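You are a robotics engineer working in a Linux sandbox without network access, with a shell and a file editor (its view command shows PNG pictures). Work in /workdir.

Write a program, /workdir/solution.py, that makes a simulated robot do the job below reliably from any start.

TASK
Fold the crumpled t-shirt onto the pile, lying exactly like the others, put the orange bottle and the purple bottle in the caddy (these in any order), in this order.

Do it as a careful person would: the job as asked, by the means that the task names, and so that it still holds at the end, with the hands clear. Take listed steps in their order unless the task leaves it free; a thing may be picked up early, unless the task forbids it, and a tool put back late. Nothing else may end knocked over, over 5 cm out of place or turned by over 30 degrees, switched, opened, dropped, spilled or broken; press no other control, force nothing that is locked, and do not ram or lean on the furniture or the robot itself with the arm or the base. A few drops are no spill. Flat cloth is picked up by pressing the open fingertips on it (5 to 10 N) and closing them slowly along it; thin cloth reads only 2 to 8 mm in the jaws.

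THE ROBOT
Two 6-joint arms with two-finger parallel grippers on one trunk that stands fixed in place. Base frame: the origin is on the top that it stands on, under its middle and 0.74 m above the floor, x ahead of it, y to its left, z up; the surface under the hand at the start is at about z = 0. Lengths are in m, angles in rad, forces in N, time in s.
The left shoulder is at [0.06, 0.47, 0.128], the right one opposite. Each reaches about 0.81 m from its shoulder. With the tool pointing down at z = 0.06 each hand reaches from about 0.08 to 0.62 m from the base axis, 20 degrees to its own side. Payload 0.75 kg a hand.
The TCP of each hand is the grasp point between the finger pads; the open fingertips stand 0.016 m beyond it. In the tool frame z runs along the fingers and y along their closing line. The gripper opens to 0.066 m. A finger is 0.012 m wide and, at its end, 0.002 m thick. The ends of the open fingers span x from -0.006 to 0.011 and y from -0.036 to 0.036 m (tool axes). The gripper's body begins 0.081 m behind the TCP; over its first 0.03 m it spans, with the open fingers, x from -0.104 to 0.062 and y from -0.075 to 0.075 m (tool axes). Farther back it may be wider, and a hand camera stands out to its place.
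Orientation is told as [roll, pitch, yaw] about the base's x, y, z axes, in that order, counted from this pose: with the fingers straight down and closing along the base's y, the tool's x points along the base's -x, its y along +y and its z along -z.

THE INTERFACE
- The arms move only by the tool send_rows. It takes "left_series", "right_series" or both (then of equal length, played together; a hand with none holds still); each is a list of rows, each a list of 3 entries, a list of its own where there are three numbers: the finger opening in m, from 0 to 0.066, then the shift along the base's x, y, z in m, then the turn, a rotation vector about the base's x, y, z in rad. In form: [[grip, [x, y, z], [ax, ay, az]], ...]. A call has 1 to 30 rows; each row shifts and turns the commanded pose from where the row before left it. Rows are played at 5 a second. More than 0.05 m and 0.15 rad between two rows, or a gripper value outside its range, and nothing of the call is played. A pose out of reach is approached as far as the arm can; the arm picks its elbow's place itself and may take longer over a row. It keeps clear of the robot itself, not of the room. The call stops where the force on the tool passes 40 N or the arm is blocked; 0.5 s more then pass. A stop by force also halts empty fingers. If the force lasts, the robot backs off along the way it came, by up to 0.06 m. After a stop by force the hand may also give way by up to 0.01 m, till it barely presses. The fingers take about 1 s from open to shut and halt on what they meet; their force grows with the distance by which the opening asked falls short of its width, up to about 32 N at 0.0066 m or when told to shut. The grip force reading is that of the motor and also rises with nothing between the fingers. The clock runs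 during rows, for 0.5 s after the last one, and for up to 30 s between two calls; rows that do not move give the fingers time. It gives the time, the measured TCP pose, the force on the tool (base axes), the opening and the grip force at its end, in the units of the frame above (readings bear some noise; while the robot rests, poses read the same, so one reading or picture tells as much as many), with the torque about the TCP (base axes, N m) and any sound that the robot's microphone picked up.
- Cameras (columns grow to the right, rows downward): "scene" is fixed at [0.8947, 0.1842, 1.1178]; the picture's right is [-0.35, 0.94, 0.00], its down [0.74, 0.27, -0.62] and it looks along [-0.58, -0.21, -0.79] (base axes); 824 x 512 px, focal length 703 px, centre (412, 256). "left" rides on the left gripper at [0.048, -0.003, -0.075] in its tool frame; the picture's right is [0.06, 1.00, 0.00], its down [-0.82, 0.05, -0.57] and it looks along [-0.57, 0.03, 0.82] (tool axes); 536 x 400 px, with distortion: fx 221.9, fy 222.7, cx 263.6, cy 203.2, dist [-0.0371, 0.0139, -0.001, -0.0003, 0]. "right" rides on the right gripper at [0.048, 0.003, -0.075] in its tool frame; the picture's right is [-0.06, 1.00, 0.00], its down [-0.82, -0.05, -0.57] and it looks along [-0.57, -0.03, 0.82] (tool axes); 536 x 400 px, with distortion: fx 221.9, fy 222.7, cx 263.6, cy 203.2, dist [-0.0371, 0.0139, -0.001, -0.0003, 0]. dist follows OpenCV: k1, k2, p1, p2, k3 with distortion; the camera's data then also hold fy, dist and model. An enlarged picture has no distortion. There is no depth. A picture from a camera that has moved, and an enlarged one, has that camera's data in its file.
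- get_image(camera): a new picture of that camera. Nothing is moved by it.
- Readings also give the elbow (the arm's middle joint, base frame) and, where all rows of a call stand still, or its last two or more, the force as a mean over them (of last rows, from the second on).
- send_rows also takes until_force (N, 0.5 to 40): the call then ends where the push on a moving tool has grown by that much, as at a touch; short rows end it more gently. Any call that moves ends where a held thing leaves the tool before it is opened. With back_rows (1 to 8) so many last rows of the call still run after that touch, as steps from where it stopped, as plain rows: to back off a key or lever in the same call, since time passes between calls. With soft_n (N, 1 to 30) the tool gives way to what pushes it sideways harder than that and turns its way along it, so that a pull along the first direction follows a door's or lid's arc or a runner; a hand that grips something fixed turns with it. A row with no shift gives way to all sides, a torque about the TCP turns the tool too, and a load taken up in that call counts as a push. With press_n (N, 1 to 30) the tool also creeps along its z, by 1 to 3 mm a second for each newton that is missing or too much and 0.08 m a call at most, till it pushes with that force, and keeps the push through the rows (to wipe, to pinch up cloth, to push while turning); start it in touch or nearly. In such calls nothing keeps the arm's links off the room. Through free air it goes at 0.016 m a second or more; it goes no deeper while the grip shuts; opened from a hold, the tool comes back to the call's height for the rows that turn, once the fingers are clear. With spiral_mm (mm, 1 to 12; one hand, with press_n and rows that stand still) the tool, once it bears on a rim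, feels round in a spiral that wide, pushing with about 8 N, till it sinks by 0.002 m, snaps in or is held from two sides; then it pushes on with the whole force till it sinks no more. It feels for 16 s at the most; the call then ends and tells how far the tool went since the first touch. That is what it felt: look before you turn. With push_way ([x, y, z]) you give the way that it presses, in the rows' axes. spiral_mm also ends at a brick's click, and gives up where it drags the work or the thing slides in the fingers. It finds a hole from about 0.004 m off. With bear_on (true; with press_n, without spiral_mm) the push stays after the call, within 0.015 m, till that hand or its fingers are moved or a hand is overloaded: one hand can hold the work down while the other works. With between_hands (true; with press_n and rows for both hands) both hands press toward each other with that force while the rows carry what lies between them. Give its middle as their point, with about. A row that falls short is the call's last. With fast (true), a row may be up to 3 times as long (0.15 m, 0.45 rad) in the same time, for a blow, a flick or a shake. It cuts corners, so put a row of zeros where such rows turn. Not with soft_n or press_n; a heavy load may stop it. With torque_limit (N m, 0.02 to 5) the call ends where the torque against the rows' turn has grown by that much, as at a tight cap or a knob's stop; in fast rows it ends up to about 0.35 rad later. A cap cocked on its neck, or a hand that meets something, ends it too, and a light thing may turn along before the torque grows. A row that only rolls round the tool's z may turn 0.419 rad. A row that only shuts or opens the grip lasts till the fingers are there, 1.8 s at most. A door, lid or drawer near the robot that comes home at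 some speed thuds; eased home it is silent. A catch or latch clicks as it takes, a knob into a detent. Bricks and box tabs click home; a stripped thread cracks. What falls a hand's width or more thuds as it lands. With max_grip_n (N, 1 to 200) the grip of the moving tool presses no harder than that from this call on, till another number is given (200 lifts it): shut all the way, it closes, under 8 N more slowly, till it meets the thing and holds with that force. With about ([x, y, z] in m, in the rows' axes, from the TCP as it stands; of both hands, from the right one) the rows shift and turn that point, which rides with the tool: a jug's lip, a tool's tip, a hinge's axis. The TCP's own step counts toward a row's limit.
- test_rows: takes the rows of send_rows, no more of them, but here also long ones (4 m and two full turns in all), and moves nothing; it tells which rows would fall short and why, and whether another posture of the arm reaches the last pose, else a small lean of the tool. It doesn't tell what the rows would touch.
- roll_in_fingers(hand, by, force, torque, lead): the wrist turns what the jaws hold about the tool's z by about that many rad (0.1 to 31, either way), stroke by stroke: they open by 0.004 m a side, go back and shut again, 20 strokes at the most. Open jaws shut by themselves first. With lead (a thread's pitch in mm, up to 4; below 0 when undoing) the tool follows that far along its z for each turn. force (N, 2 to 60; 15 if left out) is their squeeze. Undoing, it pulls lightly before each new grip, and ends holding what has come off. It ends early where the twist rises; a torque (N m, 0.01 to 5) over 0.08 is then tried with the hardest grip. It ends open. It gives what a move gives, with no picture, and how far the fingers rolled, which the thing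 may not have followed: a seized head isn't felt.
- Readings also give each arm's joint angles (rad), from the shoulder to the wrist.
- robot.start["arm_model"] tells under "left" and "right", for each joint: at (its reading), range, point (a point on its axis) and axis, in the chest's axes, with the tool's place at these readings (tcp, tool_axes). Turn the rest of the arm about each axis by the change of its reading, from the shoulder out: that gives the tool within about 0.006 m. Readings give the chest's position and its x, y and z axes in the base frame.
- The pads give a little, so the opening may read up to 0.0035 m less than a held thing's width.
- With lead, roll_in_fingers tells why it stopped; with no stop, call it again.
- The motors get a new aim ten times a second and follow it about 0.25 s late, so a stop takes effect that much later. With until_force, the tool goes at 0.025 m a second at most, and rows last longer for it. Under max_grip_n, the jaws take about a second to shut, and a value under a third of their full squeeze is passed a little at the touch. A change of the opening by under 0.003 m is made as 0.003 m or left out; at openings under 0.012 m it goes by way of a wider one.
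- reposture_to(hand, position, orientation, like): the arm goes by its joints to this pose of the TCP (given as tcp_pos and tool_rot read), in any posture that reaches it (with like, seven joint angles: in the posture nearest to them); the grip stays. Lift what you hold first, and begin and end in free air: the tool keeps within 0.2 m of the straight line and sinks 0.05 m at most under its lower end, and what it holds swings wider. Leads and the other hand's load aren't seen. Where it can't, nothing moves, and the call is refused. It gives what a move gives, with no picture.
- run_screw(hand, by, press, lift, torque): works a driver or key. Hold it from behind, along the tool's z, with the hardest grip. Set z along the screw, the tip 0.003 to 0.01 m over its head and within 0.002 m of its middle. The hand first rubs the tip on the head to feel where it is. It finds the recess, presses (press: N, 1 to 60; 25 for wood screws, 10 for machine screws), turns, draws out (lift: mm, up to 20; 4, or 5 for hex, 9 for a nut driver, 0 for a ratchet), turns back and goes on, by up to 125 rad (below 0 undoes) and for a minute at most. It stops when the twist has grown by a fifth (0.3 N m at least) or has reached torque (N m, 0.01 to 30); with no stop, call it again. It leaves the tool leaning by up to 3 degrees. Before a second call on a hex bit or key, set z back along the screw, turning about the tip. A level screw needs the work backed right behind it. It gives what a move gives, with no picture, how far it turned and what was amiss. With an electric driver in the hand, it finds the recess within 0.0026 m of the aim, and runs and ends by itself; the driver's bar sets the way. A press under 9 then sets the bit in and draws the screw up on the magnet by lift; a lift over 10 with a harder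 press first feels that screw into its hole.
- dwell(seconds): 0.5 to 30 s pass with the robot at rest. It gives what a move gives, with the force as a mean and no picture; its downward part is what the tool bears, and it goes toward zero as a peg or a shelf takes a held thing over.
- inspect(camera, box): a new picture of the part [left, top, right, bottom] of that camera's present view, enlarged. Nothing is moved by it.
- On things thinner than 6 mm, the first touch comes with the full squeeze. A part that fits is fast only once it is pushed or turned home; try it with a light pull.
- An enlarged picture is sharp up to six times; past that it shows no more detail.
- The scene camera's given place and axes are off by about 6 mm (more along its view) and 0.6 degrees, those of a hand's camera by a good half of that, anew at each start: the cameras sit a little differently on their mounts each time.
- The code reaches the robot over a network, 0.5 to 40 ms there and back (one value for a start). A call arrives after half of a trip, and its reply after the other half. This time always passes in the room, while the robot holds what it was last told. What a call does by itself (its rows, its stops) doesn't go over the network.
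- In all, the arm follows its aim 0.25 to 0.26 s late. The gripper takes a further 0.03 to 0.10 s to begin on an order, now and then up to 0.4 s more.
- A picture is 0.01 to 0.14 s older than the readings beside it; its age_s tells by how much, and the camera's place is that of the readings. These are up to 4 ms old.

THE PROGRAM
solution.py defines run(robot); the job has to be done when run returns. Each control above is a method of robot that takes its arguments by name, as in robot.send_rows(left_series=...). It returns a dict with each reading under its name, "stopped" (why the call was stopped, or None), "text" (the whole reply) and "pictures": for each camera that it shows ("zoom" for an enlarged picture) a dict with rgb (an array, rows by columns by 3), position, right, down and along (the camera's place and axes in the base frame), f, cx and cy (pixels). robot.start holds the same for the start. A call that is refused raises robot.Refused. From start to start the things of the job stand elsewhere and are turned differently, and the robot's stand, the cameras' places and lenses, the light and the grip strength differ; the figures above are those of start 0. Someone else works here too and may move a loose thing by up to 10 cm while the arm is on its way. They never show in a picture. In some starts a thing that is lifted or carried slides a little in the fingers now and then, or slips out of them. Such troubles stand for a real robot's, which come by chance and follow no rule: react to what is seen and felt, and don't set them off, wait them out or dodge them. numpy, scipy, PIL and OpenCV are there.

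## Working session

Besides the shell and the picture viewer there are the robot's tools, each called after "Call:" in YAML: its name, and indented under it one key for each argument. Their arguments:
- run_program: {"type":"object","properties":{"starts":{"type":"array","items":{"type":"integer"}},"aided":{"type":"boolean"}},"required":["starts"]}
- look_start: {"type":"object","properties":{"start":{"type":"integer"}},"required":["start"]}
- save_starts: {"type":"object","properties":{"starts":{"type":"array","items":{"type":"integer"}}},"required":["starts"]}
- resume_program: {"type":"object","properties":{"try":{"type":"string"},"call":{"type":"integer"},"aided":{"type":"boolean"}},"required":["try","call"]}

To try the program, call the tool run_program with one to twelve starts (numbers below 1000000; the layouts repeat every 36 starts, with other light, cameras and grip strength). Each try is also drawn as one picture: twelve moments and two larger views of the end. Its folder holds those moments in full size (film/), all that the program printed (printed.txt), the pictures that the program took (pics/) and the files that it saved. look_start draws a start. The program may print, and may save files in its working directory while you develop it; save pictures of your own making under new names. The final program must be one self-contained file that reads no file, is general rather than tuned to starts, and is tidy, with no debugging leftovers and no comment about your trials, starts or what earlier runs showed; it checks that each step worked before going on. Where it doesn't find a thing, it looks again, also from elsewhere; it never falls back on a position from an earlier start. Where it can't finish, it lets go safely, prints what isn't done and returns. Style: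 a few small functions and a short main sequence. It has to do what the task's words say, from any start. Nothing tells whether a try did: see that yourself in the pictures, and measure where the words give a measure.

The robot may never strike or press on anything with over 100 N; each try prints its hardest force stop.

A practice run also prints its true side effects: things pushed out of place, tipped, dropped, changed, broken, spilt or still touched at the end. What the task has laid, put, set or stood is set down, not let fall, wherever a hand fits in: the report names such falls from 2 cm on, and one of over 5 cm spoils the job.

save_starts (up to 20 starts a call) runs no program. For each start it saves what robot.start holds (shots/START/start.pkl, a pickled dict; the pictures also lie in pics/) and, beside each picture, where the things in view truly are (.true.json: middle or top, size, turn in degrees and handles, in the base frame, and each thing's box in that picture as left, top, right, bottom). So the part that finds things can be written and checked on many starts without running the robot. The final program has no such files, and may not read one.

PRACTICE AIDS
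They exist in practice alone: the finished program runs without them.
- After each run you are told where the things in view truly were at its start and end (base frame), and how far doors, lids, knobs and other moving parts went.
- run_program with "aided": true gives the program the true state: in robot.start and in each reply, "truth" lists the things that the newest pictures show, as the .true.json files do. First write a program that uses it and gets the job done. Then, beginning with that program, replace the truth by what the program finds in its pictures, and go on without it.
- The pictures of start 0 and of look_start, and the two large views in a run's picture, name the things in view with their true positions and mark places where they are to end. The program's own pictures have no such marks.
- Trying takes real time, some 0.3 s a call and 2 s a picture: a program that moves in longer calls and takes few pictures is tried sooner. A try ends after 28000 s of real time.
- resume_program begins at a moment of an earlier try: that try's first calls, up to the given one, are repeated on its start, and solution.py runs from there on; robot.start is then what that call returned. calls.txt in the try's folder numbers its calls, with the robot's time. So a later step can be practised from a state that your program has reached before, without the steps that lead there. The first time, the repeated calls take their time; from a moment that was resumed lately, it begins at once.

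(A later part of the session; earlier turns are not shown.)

```bash
cd /workdir && sed -n 1,420p solution.py
```

```text
"""Fold the crumpled t-shirt onto the pile, then stand the two bottles in the caddy.

All places are in the base frame, in metres; angles given to tool() are in degrees.
"""
from collections import namedtuple
from contextlib import contextmanager, suppress

import cv2
import numpy as np
from scipy.ndimage import binary_fill_holes
from scipy.optimize import least_squares
from scipy.spatial.transform import Rotation

SIDE = {"left": 1, "right": -1}
SHOULDER = {hand: np.array([0.06, 0.47 * side, 0.128]) for hand, side in SIDE.items()}
UPPER_ARM, FOREARM, WRIST, TIP, REACH = 0.3058, 0.3, 0.2, 0.016, 0.787
OPEN, EMPTY = 0.066, 0.0012
DOWN = np.diag([-1.0, 1.0, -1.0])
UP = np.array([0.0, 0.0, 1.0])


class Failed(Exception):
    """A step did not work and could not be put right."""


# ---------------------------------------------------------------- geometry

def vec(*values):
    return np.array(values, float)


def unit(v):
    return np.asarray(v, float) / np.linalg.norm(v, axis=-1, keepdims=True)


def capped(v, length):
    return v * length / max(length, np.linalg.norm(v))


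def at(point, z):
    return vec(point[0], point[1], z)


def bearing(v):
    return np.degrees(np.arctan2(v[1], v[0]))


def direction(degrees):
    return vec(np.cos(np.radians(degrees)), np.sin(np.radians(degrees)))


def frame(degrees):
    """Columns along and across a bearing."""
    return np.stack([direction(degrees), direction(degrees + 90)], 1)


def turn(rotation_vector):
    return Rotation.from_rotvec(rotation_vector).as_matrix()


def turn_between(first, second):
    return Rotation.from_matrix(second @ first.T).as_rotvec()


def tilt(lean, toward):
    return turn(np.radians(lean) * at(direction(toward - 90), 0))


def tool(heading=0.0, lean=0.0, toward=None):
    """Fingers down, closing across `heading`, then leaning to point `toward` a bearing."""
    return tilt(lean, heading if toward is None else toward) @ turn(np.radians(heading) * UP) @ DOWN


def forearm(hand, tcp, axes):
    """Wrist centre, forearm direction and the reach that is left over."""
    wrist = tcp - WRIST * axes[:, 2]
    span = wrist - SHOULDER[hand]
    length, radius = np.linalg.norm(span), np.hypot(*span[:2])
    bend = (FOREARM ** 2 + length ** 2 - UPPER_ARM ** 2) / (2 * FOREARM * length)
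    slope = np.arctan2(span[2], radius) - np.arccos(np.clip(bend, -1, 1))
    return wrist, at(span[:2] / radius * np.cos(slope), np.sin(slope)), UPPER_ARM + FOREARM - length


def reachable(hand, tip, axes):
    """`axes`, leaning away from the shoulder just as far as the arm needs to get to `tip`."""
    for lean in np.arange(0, 85, 0.5):
        leaning = tilt(lean, bearing(tip - SHOULDER[hand])) @ axes
        _, along, spare = forearm(hand, tip - TIP * leaning[:, 2], leaning)
        if (spare > 0.02 and along @ leaning[:, 2] > np.cos(2.05)) or leaning[2, 2] > -0.2:
            break
    return leaning


def deflect(hand, tcp, axes, offsets):
    """Where the tool is when the six joints stand `offsets` off their readings."""
    wrist, along, _ = forearm(hand, tcp, axes)
    across = unit(np.cross(UP, wrist - SHOULDER[hand]))
    joints = [(SHOULDER[hand], UP), (SHOULDER[hand], across), (wrist - FOREARM * along, across),
              (wrist, along), (wrist, unit(np.cross(along, axes[:, 2]))), (wrist, axes[:, 2])]
    rotation, shift = np.eye(3), np.zeros(3)
    for (point, axis), offset in zip(joints, offsets):
        step = turn(axis * offset)
        shift = shift + rotation @ (point - step @ point)
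        rotation = rotation @ step
    return rotation @ tcp + shift, rotation @ axes


# ---------------------------------------------------------------- the arms

class Arms:
    """Moves the fingertips to absolute poses, allowing for the calibrated joint offsets.

    Every move starts from the measured pose, so the lag of the soft joints never adds up."""

    def __init__(self, robot):
        self.robot = robot
        self.reply = robot.start
        self.errors = {hand: np.zeros(12) for hand in SIDE}
        self.lens = {}
        self.grip = dict.fromkeys(SIDE, OPEN)
        self.aim = {hand: self.reading(hand)[1] for hand in SIDE}

    def reading(self, hand):
        axes = Rotation.from_euler("xyz", self.reply[hand + "_tool_rot"]).as_matrix() @ DOWN
        return np.array(self.reply[hand + "_tcp_pos"]), axes

    def fingertips(self, hand, tcp, axes):
        tcp, axes = deflect(hand, tcp, axes, self.errors[hand][:6])
        return tcp + TIP * axes[:, 2], axes

    def tip(self, hand):
        return self.fingertips(hand, *self.reading(hand))[0]

    def width(self, hand):
        return self.reply[hand + "_gripper_width"]

    def motor_pose(self, hand, tip, axes):
        """The pose that the motors report when the fingertips truly are at (tip, axes)."""
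        pose = tip, axes
        for _ in range(5):
            true = self.fingertips(hand, *pose)
            pose = pose[0] + tip - true[0], turn(turn_between(true[1], axes)) @ pose[1]
        return pose

    def leg(self, poses, stop, step):
        """Rows from `poses`, which they update, to `stop`: hand -> (tip, axes, grip), None or left out to keep."""
        ways = {}
        for hand, pose in poses.items():
            tip, axes, grip = (*stop.get(hand, ()), None, None, None)[:3]
            start = end = self.fingertips(hand, *pose)
            self.aim[hand] = self.aim[hand] if axes is None else axes
            if tip is not None:
                tip = SHOULDER[hand] + capped(tip - SHOULDER[hand], REACH)
                end = tip, reachable(hand, tip, self.aim[hand])
            ways[hand] = *start, end[0] - start[0], turn_between(start[1], end[1]), self.grip[hand]
            self.grip[hand] = self.grip[hand] if grip is None else grip
        count = int(max(max(np.linalg.norm(way[2]) / step, np.linalg.norm(way[3]) / 0.13) for way in ways.values())) + 1
        rows = {hand: [] for hand in poses}
        for hand, (tip, axes, shift, rotation, grip) in ways.items():
            for part in np.arange(1, count + 1) / count:
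                old = poses[hand]
                if shift.any():
                    poses[hand] = self.motor_pose(hand, tip + shift * part, turn(rotation * part) @ axes)
                moved, turned = capped(poses[hand][0] - old[0], 0.049), capped(turn_between(old[1], poses[hand][1]), 0.149)
                poses[hand] = old[0] + moved, turn(turned) @ old[1]
                opening = float(np.clip(grip + (self.grip[hand] - grip) * part, 0, OPEN))
                rows[hand].append([opening, moved.tolist(), turned.tolist()])
        return rows

    def move(self, *stops, step=0.045, **options):
        """Goes through the stops in turn, `step` metres to a row; fails where the arms don't get through."""
        poses = {hand: self.reading(hand) for hand in SIDE if any(hand in stop for stop in stops)}
        legs = [self.leg(poses, stop, step) for stop in stops if poses]
        rows = {hand + "_series": [row for leg in legs for row in leg[hand]] for hand in poses}
        for first in range(0, max(map(len, rows.values()), default=0), 30):
            self.reply = self.robot.send_rows(**{key: rows[key][first:first + 30] for key in rows}, **options)
            if self.reply["stopped"]:
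                self.grip = {hand: self.grip[hand] and self.width(hand) for hand in SIDE}
                raise Failed(f"a move was cut short ({self.reply['stopped']})")
        for hand in poses:
            if np.linalg.norm(self.reading(hand)[0] - poses[hand][0]) > 0.06 and "press_n" not in options:
                raise Failed(f"the {hand} hand does not get to its place")

    def rise(self, hands, z):
        """Takes the hands straight up to z, if they are lower."""
        self.move({hand: (at(self.tip(hand), z),) for hand in hands if self.tip(hand)[2] < z - 0.02})

    def rest(self, hand):
        """Takes a hand back to its own side, out of the other one's way."""
        self.rise([hand], 0.17)
        self.move({hand: (vec(0.28, 0.06 + 0.36 * SIDE[hand], 0.25), tool(-30 * SIDE[hand]), OPEN)})

    def let_go(self):
        """Lowers whatever is held till it rests, opens the hands and takes them up."""
        self.reply = self.robot.dwell(seconds=1)
        with suppress(Failed):
            self.move({hand: (np.minimum(self.tip(hand), (1, 1, 0.03)),) for hand in SIDE
                       if self.grip[hand] == 0 and self.width(hand) > EMPTY}, step=0.02, until_force=10)
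        with suppress(Failed):
            self.move(dict.fromkeys(SIDE, (None, None, OPEN)))
            self.rise(SIDE, 0.17)

    @contextmanager
    def trying(self):
        """For a step that is checked and tried again afterwards: lets go if it fails."""
        try:
            yield
        except Failed as trouble:
            print(f"Looking again: {trouble}")
            self.let_go()


# ---------------------------------------------------------------- cameras

CELL = 0.002
FLOOR = -0.74
GRID = np.stack(np.meshgrid(np.arange(-0.06, 0.66, CELL), np.arange(-0.66, 0.74, CELL), indexing="ij"), -1)
ERROR_SPREAD = np.repeat([0.02, 0.05, 0.006, 0.003], 3)


def camera_axes(camera):
    return np.stack([camera["right"], camera["down"], camera["along"]], 1)


def lens_matrix(camera):
    return np.array([[camera["f"], 0, camera["cx"]], [0, camera["fy"], camera["cy"]], [0, 0, 1]])


def snap(arms, hand):
    """A picture from a hand's camera, with the pose that the motors report."""
    camera = arms.robot.get_image(camera=hand)["pictures"][hand]
    return dict(camera, hand=hand, pose=arms.reading(hand))


def true_pose(camera, errors):
    """Place and axes of a hand's camera, given the joint offsets and the errors of its mount."""
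    tcp, axes = camera["pose"]
    true_tcp, true_axes = deflect(camera["hand"], tcp, axes, errors[:6])
    return (true_tcp + true_axes @ (axes.T @ (camera["position"] - tcp) + errors[9:]),
            true_axes @ turn(errors[6:9]) @ axes.T @ camera_axes(camera))


def sight_lines(camera, pixels):
    """Unit rays through pixels, in the camera's axes."""
    pixels = np.asarray(pixels, float).reshape(-1, 1, 2)
    flat = cv2.undistortPoints(pixels, lens_matrix(camera), np.asarray(camera["dist"], float))[:, 0]
    return unit(np.c_[flat, np.ones(len(flat))])


def morph(mask, operation, size):
    kernel = cv2.getStructuringElement(cv2.MORPH_ELLIPSE, (size, size))
    return cv2.morphologyEx(mask.astype(np.uint8), operation, kernel) > 0


def clear_of_fingers(cameras):
    """The pixels of a hand's camera that its open fingers leave free: the fingers are dark in every view."""
    brightest = np.sort([camera["rgb"].max(2) for camera in cameras], 0)[-2]
    return ~morph(brightest < 0.5 * np.median(brightest[:100]), cv2.MORPH_DILATE, 11)


def matched_rays(cameras, free):
    """Features seen in two of the pictures: rows of (first picture, second picture, ray, ray)."""
    sift, features = cv2.SIFT_create(contrastThreshold=0.015, enable_precise_upscale=True), []
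    for camera in cameras:
        grey = cv2.cvtColor(camera["rgb"], cv2.COLOR_RGB2GRAY)
        points, descriptors = sift.detectAndCompute(grey, free[camera["hand"]].astype(np.uint8))
        features.append((sight_lines(camera, [point.pt for point in points]), descriptors))
    return np.array([(i, j, *features[i][0][best.queryIdx], *features[j][0][best.trainIdx])
                     for i in range(len(cameras)) for j in range(i)
                     for best, second in cv2.BFMatcher().knnMatch(features[i][1], features[j][1], 2)
                     if best.distance < 0.75 * second.distance])


def calibrate(cameras, free):
    """The joint offsets and camera mounts under which the sight lines of matched features meet,
    those of the floor's features at the floor's height."""
    matches = matched_rays(cameras, free)
    first, second = matches[:, :2].astype(int).T
    spread = np.tile(ERROR_SPREAD, 2)

    def misses(errors):
        errors = dict(zip(SIDE, errors.reshape(2, -1)))
        places, axes = map(np.array, zip(*[true_pose(camera, errors[camera["hand"]]) for camera in cameras]))
        a = np.einsum("nij,nj->ni", axes[first], matches[:, 2:5])
        b = np.einsum("nij,nj->ni", axes[second], matches[:, 5:])
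        across_a, across_b = (np.cross(places[second] - places[first], ray) for ray in (a, b))
        apart = (across_a * b).sum(1) / np.sqrt((across_a ** 2 + across_b ** 2).sum(1))
        on_floor = places[first] + a * ((FLOOR - places[first, 2]) / np.minimum(a[:, 2], -0.05))[:, None]
        off_floor = (np.cross(unit(on_floor - places[second]), b) * unit(across_b)).sum(1) / np.sqrt(2)
        return cameras[0]["f"] * np.array([apart, off_floor])

    errors = np.zeros(24)
    for pixels in (12, 8, 5, 3, 2, 1.5, 1, 1, 1, 1):
        weights = 1 / (1 + np.cumsum(misses(errors) ** 2, 0) / pixels ** 2) / pixels
        errors = least_squares(lambda x: np.r_[(weights * misses(x)).ravel(), 1.5 * x / spread], errors,
                               x_scale=spread, max_nfev=3).x
    return dict(zip(SIDE, errors.reshape(2, -1)))


def chroma(rgb):
    """Red and blue against green, as logarithms: light and shade hardly change them."""
    logs = np.log(rgb.astype(np.float32) + 8)
    return logs[..., ::2] - logs[..., 1:2]


def from_above(arms, camera, z):
    """The picture redrawn on GRID for things at height z, and how steeply each cell is seen (0: not at all)."""
    place, axes = true_pose(camera, arms.errors[camera["hand"]])
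    size = GRID.shape[1::-1]
    to_cell = np.array([[0, CELL, GRID[0, 0, 0] - place[0]], [CELL, 0, GRID[0, 0, 1] - place[1]], [0, 0, z - place[2]]])
    maps = cv2.initUndistortRectifyMap(lens_matrix(camera), np.asarray(camera["dist"], float),
                                       np.linalg.inv(axes.T @ to_cell), np.eye(3), size, cv2.CV_32FC1)
    rays = unit(np.dstack([GRID - place[:2], np.full(GRID.shape[:2], z - place[2])]))
    free = cv2.remap(arms.lens[camera["hand"]]["free"].astype(np.uint8), *maps, cv2.INTER_NEAREST)
    rgb = cv2.remap(camera["rgb"], *maps, cv2.INTER_LINEAR, borderMode=cv2.BORDER_REPLICATE)
    return rgb, free * (rays @ axes[:, 2] > 0.45) * -rays[..., 2]


def table_tint(arms, cameras):
    """The commonest colour of the work area, which is the table's, as this camera shows it."""
    area = (GRID[..., 0] < 0.45) & (abs(GRID[..., 1]) < 0.5)
    views = [from_above(arms, camera, 0) for camera in cameras]
    colours = np.vstack([chroma(rgb[(steep > 0.6) & area & (rgb.max(2) > 80)]) for rgb, steep in views])
    tint = np.median(colours, 0)
    for radius in (0.15, 0.08):
        tint = np.median(colours[np.linalg.norm(colours - tint, axis=1) < radius], 0)
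    return tint


class Map:
    """The table from above: each cell's colour against the table's, from the picture that sees it best."""

    def __init__(self, arms, cameras, z=0.005):
        views = [from_above(arms, camera, z) for camera in cameras]
        steep = np.array([steep for _, steep in views])
        self.seen = steep.max(0) > 0
        best = steep.argmax(0)
        self.rgb = np.take_along_axis(np.array([rgb for rgb, _ in views]), best[None, ..., None], 0)[0]
        self.rgb[~self.seen] = 0
        tints = np.array([arms.lens[camera["hand"]]["tint"] for camera in cameras])
        self.red, self.blue = np.moveaxis(chroma(self.rgb) - tints[best], 2, 0)
        self.bright = self.rgb.max(2)

    def table(self):
        return (np.hypot(self.red, self.blue) < 0.08) & (self.bright > 60)

    def cloth(self):
        """Bluer than the table or, where the picture's blue or green is burnt out, less red than it."""
        burnt = (self.rgb[..., 1:] > 249).sum(2)
        return ((self.blue - self.red > 0.3) & (self.red < 0) | (self.red * burnt < -0.12)) & self.seen

    def board(self):
        return (self.red > 0.05) & (self.red < 0.2) & (self.blue > 0.055) & self.seen

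    def white(self):
        return (self.red > 0.08) & (self.red < 0.23) & (abs(self.blue) < 0.08) & (self.bright > 100)

    def glare(self):
        return self.rgb[..., 0] > 249

    def orange(self):
        return (self.red > 0.33) & (self.blue < -0.5)

    def purple(self):
        return (self.red > 0.35) & (self.blue > 0.5)

    def print_on_cloth(self):
        return (self.red > 0.6) & (self.blue > -0.35) & (self.blue < self.red - 0.4)


def votes(arms, cameras, z, test):
    """For each cell at height z, how many of the pictures pass a Map's test there, and how many show it."""
    views = [Map(arms, [camera], z) for camera in cameras]
    return sum(test(view) & view.seen for view in views), sum(view.seen for view in views)


def near(point, radius):
    return np.linalg.norm(GRID - point[:2], axis=2) < radius


def outside(points, pose, size):
    """How far points lie outside a rectangle of this size at pose (x, y, bearing); negative inside."""
    return (abs((points - pose[:2]) @ frame(pose[2])) - size / 2).max(-1)


def blobs(mask, least=0.0):
    """The connected parts of a mask with more than `least` square metres, largest first."""
    count, labels, stats, _ = cv2.connectedComponentsWithStats(mask.astype(np.uint8))
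    areas = stats[:, cv2.CC_STAT_AREA] * CELL ** 2
    return [labels == k for k in sorted(range(1, count), key=lambda k: -areas[k]) if areas[k] > least]


def outline(mask):
    contours, _ = cv2.findContours(mask.astype(np.uint8), cv2.RETR_EXTERNAL, cv2.CHAIN_APPROX_NONE)
    cells = max(contours, key=len)[:, 0]
    return GRID[cells[:, 1], cells[:, 0]]


def garments(view):
    """Masks of the blue shirts in a map, their prints included."""
    cloth = morph(view.cloth(), cv2.MORPH_OPEN, 3)
    cloth |= view.print_on_cloth() & morph(cloth, cv2.MORPH_DILATE, 31)
    return [binary_fill_holes(blob) for blob in blobs(morph(cloth, cv2.MORPH_CLOSE, 5), 0.008)]


# ---------------------------------------------------------------- finding things

BOARD, FOLDED, CADDY = vec(0.26, 0.21), vec(0.229, 0.189), vec(0.13, 0.085)
BOTTLE_RADIUS, BOTTLE_BODY = 0.019, 0.06
STANDING, LYING = [()], [(0,), (45,), (90,), (135,)]
WAYS = direction(np.arange(0, 360, 15)).T
SURVEY = [((0.23, 0.48, 0.33, 0, 0), (0.2, -0.25, 0.33, 0, 0)),
          ((0.36, 0.38, 0.21, -30, 0), (0.36, -0.36, 0.21, 30, 0)),
          ((0.19, 0.31, 0.27, -10, 0), (0.19, 0.08, 0.27, 0, 0)),
          ((0.19, 0.11, 0.27, 0, 0), (0.19, -0.12, 0.27, 10, 0)),
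          ((0.31, 0.08, 0.24, 0, 0), (0.42, -0.17, 0.19, 0, 10)),
          ((0.42, 0.31, 0.19, 0, 10), (0.31, 0.06, 0.24, 0, 0)),
          ((0.32, 0.27, 0.29, -90, 13), (0.32, -0.11, 0.29, 90, 13)),
          ((0.17, 0.26, 0.22, -45, 10), (0.2, -0.34, 0.27, 70, 0))]
```

```bash
cd /workdir && sed -n 420,830p solution.py
```

```text
def look(arms, **views):
    """Takes each named hand to its (x, y, z, heading, lean), and a picture from there."""
    arms.rise(views, 0.15)
    arms.move({hand: (vec(*view[:3]), tool(*view[3:]), OPEN) for hand, view in views.items()},
              dict.fromkeys(views, ()))
    return [snap(arms, hand) for hand in views]


def survey(arms):
    """Looks over the table with both hands and calibrates them on what they saw."""
    arms.rise(SIDE, 0.28)
    cameras = [camera for left, right in SURVEY for camera in look(arms, left=left, right=right)]
    own = {hand: [camera for camera in cameras if camera["hand"] == hand] for hand in SIDE}
    arms.lens = {hand: {"free": clear_of_fingers(own[hand])} for hand in SIDE}
    arms.errors = calibrate(cameras, {hand: arms.lens[hand]["free"] for hand in SIDE})
    for hand in SIDE:
        arms.lens[hand]["tint"] = table_tint(arms, own[hand])
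    return cameras


def shirts_in(arms, cameras):
    """The middles of the crumpled shirt and of the pile, which lies to its left."""
    blue, seen = votes(arms, cameras, 0.02, lambda view: view.cloth() | view.print_on_cloth())
    found = [GRID[blob].mean(0) for blob in blobs(morph((blue > 0.6 * seen) & (blue > 1), cv2.MORPH_OPEN, 5), 0.01)]
    if len(found) < 2:
        raise Failed("the shirt and the pile are not both to be seen")
    return sorted(found[:2], key=lambda middle: middle[1])


def fit_board(arms, cameras, pile):
    """The board's pose (x, y, bearing of its long side), from its edges and the outline of the pile on it."""
    middle, edges = pile.mean(0), []
    for camera in cameras:
        view = Map(arms, [camera], 0.006)
        board = morph(view.board() & near(middle, 0.2) & ~near(SHOULDER["left"], 0.11), cv2.MORPH_OPEN, 2)
        edges.append(GRID[board & morph(view.table() & ~view.board(), cv2.MORPH_DILATE, 3)])

    def gaps(pose):
        return np.r_[outside(np.vstack(edges), pose, BOARD - CELL), 0.3 * outside(pile[::4], pose, FOLDED)]

    fits = [least_squares(gaps, [*middle, angle], bounds=([-1, -1, -48], [1, 1, 48]), loss="cauchy", f_scale=0.003,
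                          x_scale=[1, 1, 500]) for angle in (-30, -15, 0, 15, 30)]
    return min(fits, key=lambda fit: fit.cost).x


def find_board(arms, guess):
    """The board's pose and two pictures of it from above, taken with the left hand."""
    for height in (0.31, 0.36, 0.33):
        cameras = []
        for aside in (-0.075, 0.075):
            place = guess[:2] + frame(guess[2]) @ vec(-0.12, aside)
            cameras += look(arms, left=(max(place[0], 0.17), place[1], height, guess[2], 0))
        blue, seen = votes(arms, cameras, 0.05, lambda view: view.cloth() | view.print_on_cloth())
        piles = [outline(blob) for blob in blobs((blue > 0) & (blue == seen), 0.015)]
        if piles:
            pose = fit_board(arms, cameras, min(piles, key=lambda pile: np.hypot(*pile.mean(0) - guess[:2])))
            if np.hypot(*pose[:2] - guess[:2]) < 0.05:
                return pose, cameras
            guess = pose
    raise Failed("the pile is not to be seen")


def top_shirt(arms, cameras, board, z):
    """The outline of the cloth on the board, taken to be at height z, and the middle of its print."""
    view = Map(arms, cameras, z)
    for shirt in garments(view):
        if outside(GRID[shirt].mean(0), board, BOARD) < 0:
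            prints = blobs(view.print_on_cloth() & shirt, 0.001)
            if prints:
                return outline(shirt), GRID[prints[0]].mean(0)
    raise Failed("no shirt is to be seen face up on the board")


def bounds(points, pose):
    """The lowest and the highest (along, across) of points, in the axes of a pose."""
    local = (points - pose[:2]) @ frame(pose[2])
    return np.array([local.min(0), local.max(0)])


def fit_caddy(arms, cameras):
    """The pose of the caddy: where white walls lie just inside its rim's outline and none just outside."""
    white, seen = votes(arms, cameras, 0.04, Map.white)
    score = np.where(seen > 0, white / np.maximum(seen, 1), 0).astype(np.float32)
    offsets, fits = GRID[:101, :101] - GRID[50, 50], []
    for angle in np.arange(-90, 90, 3.0):
        gap = outside(offsets, vec(0, 0, angle), CADDY)
        walls, around = (gap > -0.01) & (gap <= 0), (gap > 0) & (gap < 0.01)
        match = cv2.filter2D(score, -1, walls / walls.sum() - around / around.sum(), borderType=cv2.BORDER_CONSTANT)
        match[GRID[..., 1] > 0.05] = 0
        fits.append((match.max(), *GRID[np.unravel_index(match.argmax(), match.shape)], angle))
    best = max(fits)
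    return vec(*best[1:]) if best[0] > 0.35 else None


def spot_bottle(arms, cameras, colour):
    """Roughly where the bottle of this colour stands: where most of the pictures show its colour."""
    painted, seen = votes(arms, cameras, 0.045, getattr(Map, colour))
    share = cv2.GaussianBlur(painted / (seen + 1.0), (0, 0), 0.012 / CELL) * (GRID[..., 0] < 0.58)
    return GRID[np.unravel_index(share.argmax(), share.shape)] if share.max() > 0.1 else None


def painted_part(pose):
    """Points round both ends of a bottle's coloured body; pose is (x, y), or (x, y, bearing) if it lies."""
    body = np.array([at(BOTTLE_RADIUS * way, z) for way in WAYS for z in (-BOTTLE_BODY / 2, BOTTLE_BODY / 2)])
    return at(pose, BOTTLE_BODY / 2) + body if len(pose) == 2 else at(pose, BOTTLE_RADIUS) + body @ tilt(90, pose[2]).T


def fit_bottle(arms, cameras, colour, starts):
    """The pose, of the kinds in `starts`, in which a bottle has the coloured outline that the pictures show."""
    eyes, reaches = [], []
    for camera in cameras:
        view = Map(arms, [camera], 0)
        found = blobs(morph(getattr(view, colour)() & view.seen, cv2.MORPH_CLOSE, 15) & (GRID[..., 0] < 0.6), 0.0004)
        if not found:
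            return None
        middle = GRID[found[0]].mean(0)
        eyes.append(true_pose(camera, arms.errors[camera["hand"]])[0])
        reaches.append((GRID[found[0]] @ WAYS.T).max(0) + CELL / 2)

    def gaps(pose):
        points = painted_part(pose)
        shadows = [eye[:2] + (points - eye)[:, :2] * eye[2] / (eye[2] - points[:, 2:]) for eye in eyes]
        return np.ravel([(shadow @ WAYS.T).max(0) for shadow in shadows]) - np.ravel(reaches)

    fits = [least_squares(gaps, [*middle, *start], loss="soft_l1", f_scale=0.001, x_scale="jac") for start in starts]
    return min(fits, key=lambda fit: fit.cost).x


def cap_bearing(arms, cameras, pose):
    """Which way a lying bottle's white cap points."""
    white, _ = votes(arms, cameras, 0.025, lambda view: view.white() | view.glare())
    return max(pose[2], pose[2] + 180, key=lambda way: white[near(pose[:2] + 0.05 * direction(way), 0.008)].sum())


def bare_table(arms, cameras):
    """How far each cell is from anything that is not bare table top."""
    table, _ = votes(arms, cameras, 0, Map.table)
    return cv2.distanceTransform(morph(table > 0, cv2.MORPH_CLOSE, 7).astype(np.uint8), cv2.DIST_L2, 5) * CELL


def table_end(room):
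    """The x at which the table top ends in front of the robot."""
    return np.median(((room > 0.012) * GRID[..., 0]).max(0)[abs(GRID[0, :, 1] - 0.04) < 0.15]) + 0.012


def shirt_outline(arms, middle, asides=(0.24, 0.16), z=0.005):
    """The outline of the loose shirt, seen by both hands from its two sides."""
    for height in (0.29, 0.35):
        cameras = [camera for aside in asides for camera in
                   look(arms, **{hand: (max(middle[0], 0.2), middle[1] + side * aside, height, -90 * side, 13)
                                 for hand, side in SIDE.items()})]
        view = Map(arms, cameras, z)
        found = [shirt for shirt in garments(view) if abs(GRID[shirt][:, 1].mean() - middle[1]) < 0.15]
        if found:
            return outline(found[0])
    raise Failed("the shirt is not to be seen")


# ---------------------------------------------------------------- sliding the pile

GYRATION = 0.13
ARM_FOOT = SHOULDER["left"][:2] + [direction(angle) * 0.105 / direction((angle + 22.5) % 45 - 22.5)[0]
                                   for angle in np.arange(-90, 90, 4.5)]


def pushed(board, push, part=1.0):
    """The board's pose after this part of a push: (metres to its left, degrees of turn)."""
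    length, turned = push * part
    return board + (*length * direction(board[2] + turned / 2 + 90), turned)


def best_push(board, cost):
    """The push that ends at the least cost without grazing the foot of the left arm."""
    def grazing(push):
        gaps = [outside(ARM_FOOT, pushed(board, push, part), BOARD).min() for part in np.linspace(0, 1, 9)]
        return np.maximum(0, np.minimum(0.016, gaps[0] + 0.15 * abs(push[0]) * np.linspace(0, 1, 9)) - gaps).max()

    pushes = [vec(length, turned) for length in np.arange(-0.3425, 0.345, 0.005)
              for turned in range(-40, 41, 2) if abs(turned) < 190 * abs(length)]
    return min(pushes, key=lambda push: cost(pushed(board, push)) + 400 * grazing(push) ** 2 + 0.0003 * abs(push[1]))


def push_board(arms, scene, cost, lean):
    """Slides the board with both open fingertips against one of its long sides; gives pictures of it afterwards.

    The hand leans back from the pile by `lean`: a high pile needs more, but steep fingers slide better."""
    board, push = scene.board, best_push(scene.board, cost)
    side = 90 * np.sign(push[0])
    offset = -GYRATION ** 2 * np.radians(push[1]) / abs(push[0])

    def stop(part, gap, z):
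        *centre, angle = pushed(board, push, part)
        place = centre + frame(angle + side) @ vec(-BOARD[1] / 2 - gap, offset)
        return {"left": (at(place, z), tool(angle - 90, lean, angle + side), OPEN)}

    with arms.trying():
        arms.move(stop(0, 0.045, 0.16), stop(0, 0.025, 0.06), stop(0, 0.025, 0.015))
        arms.move(stop(0, 0.025, 0.004), step=0.008)
        arms.move(*4 * [{"left": ()}], *[stop(part, 0, arms.tip("left")[2]) for part in np.linspace(0, 1, 7)],
                  step=0.012, press_n=3, push_way=[0, 0, -1])
        arms.move(stop(1, 0.025, 0.025), stop(1, 0.05, 0.17))
    done = min(np.linspace(0, 1, 7), key=lambda part: np.linalg.norm(stop(part, 0.05, 0)["left"][0] - arms.tip("left")))
    scene.board, cameras = find_board(arms, pushed(board, push, done))
    return cameras


def fetch_pile(arms, scene, edge):
    """Slides the board up to the folded shirt with this outline, where the right hand too reaches over the pile."""
    def reach(pose):
        return np.hypot(*pose[:2] + frame(pose[2]) @ vec(0.11, -0.075) - SHOULDER["right"][:2])

    def cost(pose):
        crowding = max(0, 0.016 - outside(edge[::5], pose, BOARD).min()) + max(0, 0.278 - pose[0])
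        crowding += max(0, 0.15 - np.hypot(*pose[:2] + frame(pose[2]) @ vec(-0.12, 0.08) - SHOULDER["left"][:2]))
        return max(reach(pose), 0.71) + 5 * crowding + 0.002 * max(0, abs(pose[2]) - 12)

    for _ in range(3):
        cameras = push_board(arms, scene, cost, 6)
        if reach(scene.board) < 0.82:
            return cameras
    raise Failed("the pile does not slide within reach of both hands")


def return_pile(arms, scene, home):
    """Slides the board back to where it was."""
    def cost(pose):
        return np.hypot(*pose[:2] - home[:2]) + 0.001 * abs(pose[2] - home[2])

    def back():
        return np.hypot(*scene.board[:2] - home[:2]) < 0.036 and abs(scene.board[2] - home[2]) < 20

    for _ in range(3):
        if not back():
            push_board(arms, scene, cost, 22)
    if not back():
        raise Failed("the pile is not back in its place")


# ---------------------------------------------------------------- the bottles

COLOURS = ("orange", "purple")
OVERVIEW = [(0.22, -0.22, 0.33, 0, 0), (0.3, -0.38, 0.3, 20, 0), (0.2, -0.36, 0.28, 70, 0), (0.28, 0.0, 0.31, 0, 0)]
CLEARING = vec(0.32, -0.02, -30)


def overview(arms):
    return [camera for view in OVERVIEW for camera in look(arms, right=view)]


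def rim(caddy):
    return GRID[abs(outside(GRID, caddy, CADDY)) < CELL / 2]


def wrist_heading(line):
    """Of the two headings along a line, the one that suits the right wrist."""
    return (line + 55) % 180 - 55


def clear_heading(place, others):
    """The heading at which the open fingers stay farthest from the other things."""
    def clearance(heading):
        fingers = place[:2] + np.outer([-0.045, 0.045], direction(heading + 90))
        return min(0.07, np.linalg.norm(fingers[:, None] - others, axis=2).min()) - abs(heading - 25) / 5000
    return max(range(-50, 110, 10), key=clearance)


def find_caddy(arms, guess):
    """The caddy's pose, from two pictures taken over it."""
    for _ in range(4):
        cameras = overview(arms) if guess is None else [
            camera for heading in (5, 75)
            for camera in look(arms, right=(*guess[:2] - 0.045 * direction(heading), 0.22, heading, 0))]
        pose = fit_caddy(arms, cameras)
        if pose is not None and guess is not None and np.hypot(*pose[:2] - guess[:2]) < 0.04:
            return pose
        guess = pose
    raise Failed("the caddy is not to be seen")


def find_bottle(arms, colour, guess, heading):
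    """The bottle's pose, (x, y) or (x, y, bearing of its cap), seen from behind and then from right above it."""
    for _ in range(6):
        guess = spot_bottle(arms, overview(arms), colour) if guess is None else guess[:2]
        if guess is None:
            break
        cameras = (look(arms, right=(*guess - 0.06 * direction(heading), 0.16, heading, 0))
                   + look(arms, right=(*guess, 0.135, heading, 0)))
        pose = fit_bottle(arms, cameras, colour, STANDING + LYING)
        if pose is not None and np.hypot(*pose[:2] - guess) < 0.018:
            if len(pose) == 3:
                return vec(*pose[:2], cap_bearing(arms, cameras, pose))
            return fit_bottle(arms, cameras[1:], colour, STANDING)
        guess = pose
    raise Failed(f"the {colour} bottle is not to be seen")


def grip_bottle(arms, tip, axes):
    """Comes along the fingers' direction, and shuts them with their tips at `tip`."""
    arms.move({"right": (tip - 0.085 * axes[:, 2], axes, OPEN)})
    arms.move({"right": (tip,)}, step=0.025)
    arms.move({"right": (tip,)}, {"right": (None, None, 0)})
    if abs(arms.width("right") - 2 * BOTTLE_RADIUS) > 0.007:
        raise Failed("the bottle is not in the fingers")


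def set_bottle_down(arms, tip):
    """Lowers the bottle till it rests, with the fingertips at about `tip`, and lets go."""
    arms.move({"right": (tip + 0.006 * UP,)}, step=0.02)
    arms.move({"right": (tip,)}, *[{"right": ()}] * 3, step=0.006, press_n=3, push_way=[0, 0, -1])
    arms.move({"right": (None, None, 0.056)})
    arms.move({"right": (arms.tip("right") - 0.11 * arms.aim["right"][:, 2],)}, step=0.03)


def way_round(start, goal, other):
    """Points 2 cm apart from start to goal that keep clear of the other bottle."""
    away = np.linspace(start[:2], goal[:2], 400) - other[:2]
    way = other[:2] + unit(away) * np.maximum(np.linalg.norm(away, axis=1, keepdims=True), 0.057)
    gone = np.linalg.norm(np.diff(way, axis=0), axis=1).cumsum()
    return np.vstack([way[np.searchsorted(gone, np.arange(0.02, gone[-1], 0.02))], goal[:2]])


def carry_bottle(arms, pose, headings, goal, other, caddy):
    """Picks the bottle up and takes it, no higher than need be, over `goal`; gives the fingertips' place to set it down."""
    def hold(place):
        return at(place, (0.036 if len(pose) == 2 else 0.007) + 0.006 * (outside(place[:2], caddy, CADDY) < 0))

    grip_bottle(arms, hold(pose), tool(headings[0]))
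    way = way_round(pose, goal, other)
    height = hold(goal)[2] + (0.06 if outside(way, caddy, CADDY).min() < 0.06 else 0.025)
    arms.move({"right": (at(pose, height),)}, *[{"right": (at(place, height), tool(heading))} for place, heading
                                                in zip(way, np.linspace(*headings, len(way) + 1)[1:])], step=0.03)
    arms.move({"right": (at(goal, height),)}, {"right": ()})
    return hold(goal)


def stand_up(arms, pose):
    """Grips a lying bottle slantwise from its cap's side and turns it upright."""
    middle = pose[:2] + 0.012 * direction(pose[2])
    lying = tool(wrist_heading(pose[2]), 40, pose[2] + 180)
    upright = tilt(90, pose[2]) @ lying
    grip_bottle(arms, at(middle, BOTTLE_RADIUS) + 0.009 * lying[:, 2], lying)
    arms.move({"right": (at(middle, 0.045),)}, {"right": (at(middle, 0.07), upright)}, step=0.025)
    set_bottle_down(arms, at(middle, 0.042) + 0.009 * upright[:, 2])


def parking_spot(room, place, other, caddy, limit):
    """A free place near the bottle's own, to the right of y = limit."""
    clear = np.minimum(room, np.minimum(outside(GRID, caddy, CADDY), np.linalg.norm(GRID - other[:2], axis=2) - 0.03))
    merit = np.minimum(clear, 0.07) - 0.05 * np.linalg.norm(GRID - place[:2], axis=2)
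    merit[(GRID[..., 1] > limit - 0.02) | (GRID[..., 0] < 0.24)] = -1
    return GRID[np.unravel_index(merit.argmax(), merit.shape)]


def caddy_is_below(arms, caddy):
    """Whether the right hand sees the caddy, and no table, where the caddy should be."""
    view = Map(arms, [snap(arms, "right")], 0.04)
    inside = (outside(GRID, caddy, CADDY) < -0.004) & view.seen
    table, white = view.table() & ~view.glare(), view.white() | view.glare()
    return table[inside].sum() < 0.18 * white[inside].sum()


def park_bottle(arms, scene, colour, limit):
    """Stands a bottle aside, to the right of y = limit, if it is in the way of the shirt."""
    other, = (pose for name, pose in scene.bottles.items() if name != colour)
    obstacles = np.vstack([rim(scene.caddy), other[:2]])
    for _ in range(6):
        heading = clear_heading(scene.bottles[colour], obstacles)
        pose = scene.bottles[colour] = find_bottle(arms, colour, scene.bottles[colour], heading)
        if pose[1] < limit:
            return
        spot = parking_spot(scene.room, pose, other, scene.caddy, limit)
        headings = (heading, clear_heading(spot, obstacles)) if len(pose) == 2 else (wrist_heading(pose[2]), 0)
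        with arms.trying():
            set_bottle_down(arms, carry_bottle(arms, pose, headings, spot, other, scene.caddy))
        scene.bottles[colour] = arms.tip("right")[:2]
    raise Failed(f"the {colour} bottle can't be stood aside")


def stow_bottle(arms, scene, colour):
    """Stands a bottle in the end of the caddy that is farther from the other bottle."""
    other, = (pose for name, pose in scene.bottles.items() if name != colour)
    for _ in range(9):
        caddy = scene.caddy = find_caddy(arms, scene.caddy)
        along = wrist_heading(caddy[2])
        slot = caddy[:2] - 0.029 * direction(along) * np.sign((other[:2] - caddy[:2]) @ direction(along))
        guess = scene.bottles[colour]
        heading = along if outside(guess[:2], caddy, CADDY) < 0 else clear_heading(guess, np.vstack([rim(caddy), other[:2]]))
        pose = scene.bottles[colour] = find_bottle(arms, colour, guess, heading)
        leaves_room = abs((pose[:2] - caddy[:2]) @ direction(along)) > 0.018 or outside(other[:2], caddy, CADDY) < 0
        if len(pose) == 2 and outside(pose, caddy, CADDY) < -0.012 and leaves_room:
            return
        with arms.trying():
            if len(pose) == 2:
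                tip = carry_bottle(arms, pose, (heading, along), slot, other, caddy)
                if not caddy_is_below(arms, caddy):
                    tip = at(CLEARING, 0.036)
                    arms.move({"right": (at(arms.tip("right"), 0.145),)}, {"right": (at(tip, 0.145),)})
                set_bottle_down(arms, tip)
            elif np.hypot(*pose[:2] - CLEARING[:2]) > 0.04 or abs(direction(pose[2] - CLEARING[2])[1]) > 0.4:
                set_bottle_down(arms, carry_bottle(arms, pose, (wrist_heading(pose[2]), CLEARING[2]), CLEARING, other, caddy))
            else:
                stand_up(arms, pose)
        scene.bottles[colour] = arms.tip("right")[:2]
    raise Failed(f"the {colour} bottle does not get into the caddy")


# ---------------------------------------------------------------- the shirt

LENGTH, HEM, HANGING, PILE_TOP = 0.43, 0.295, 0.203, 0.05
```

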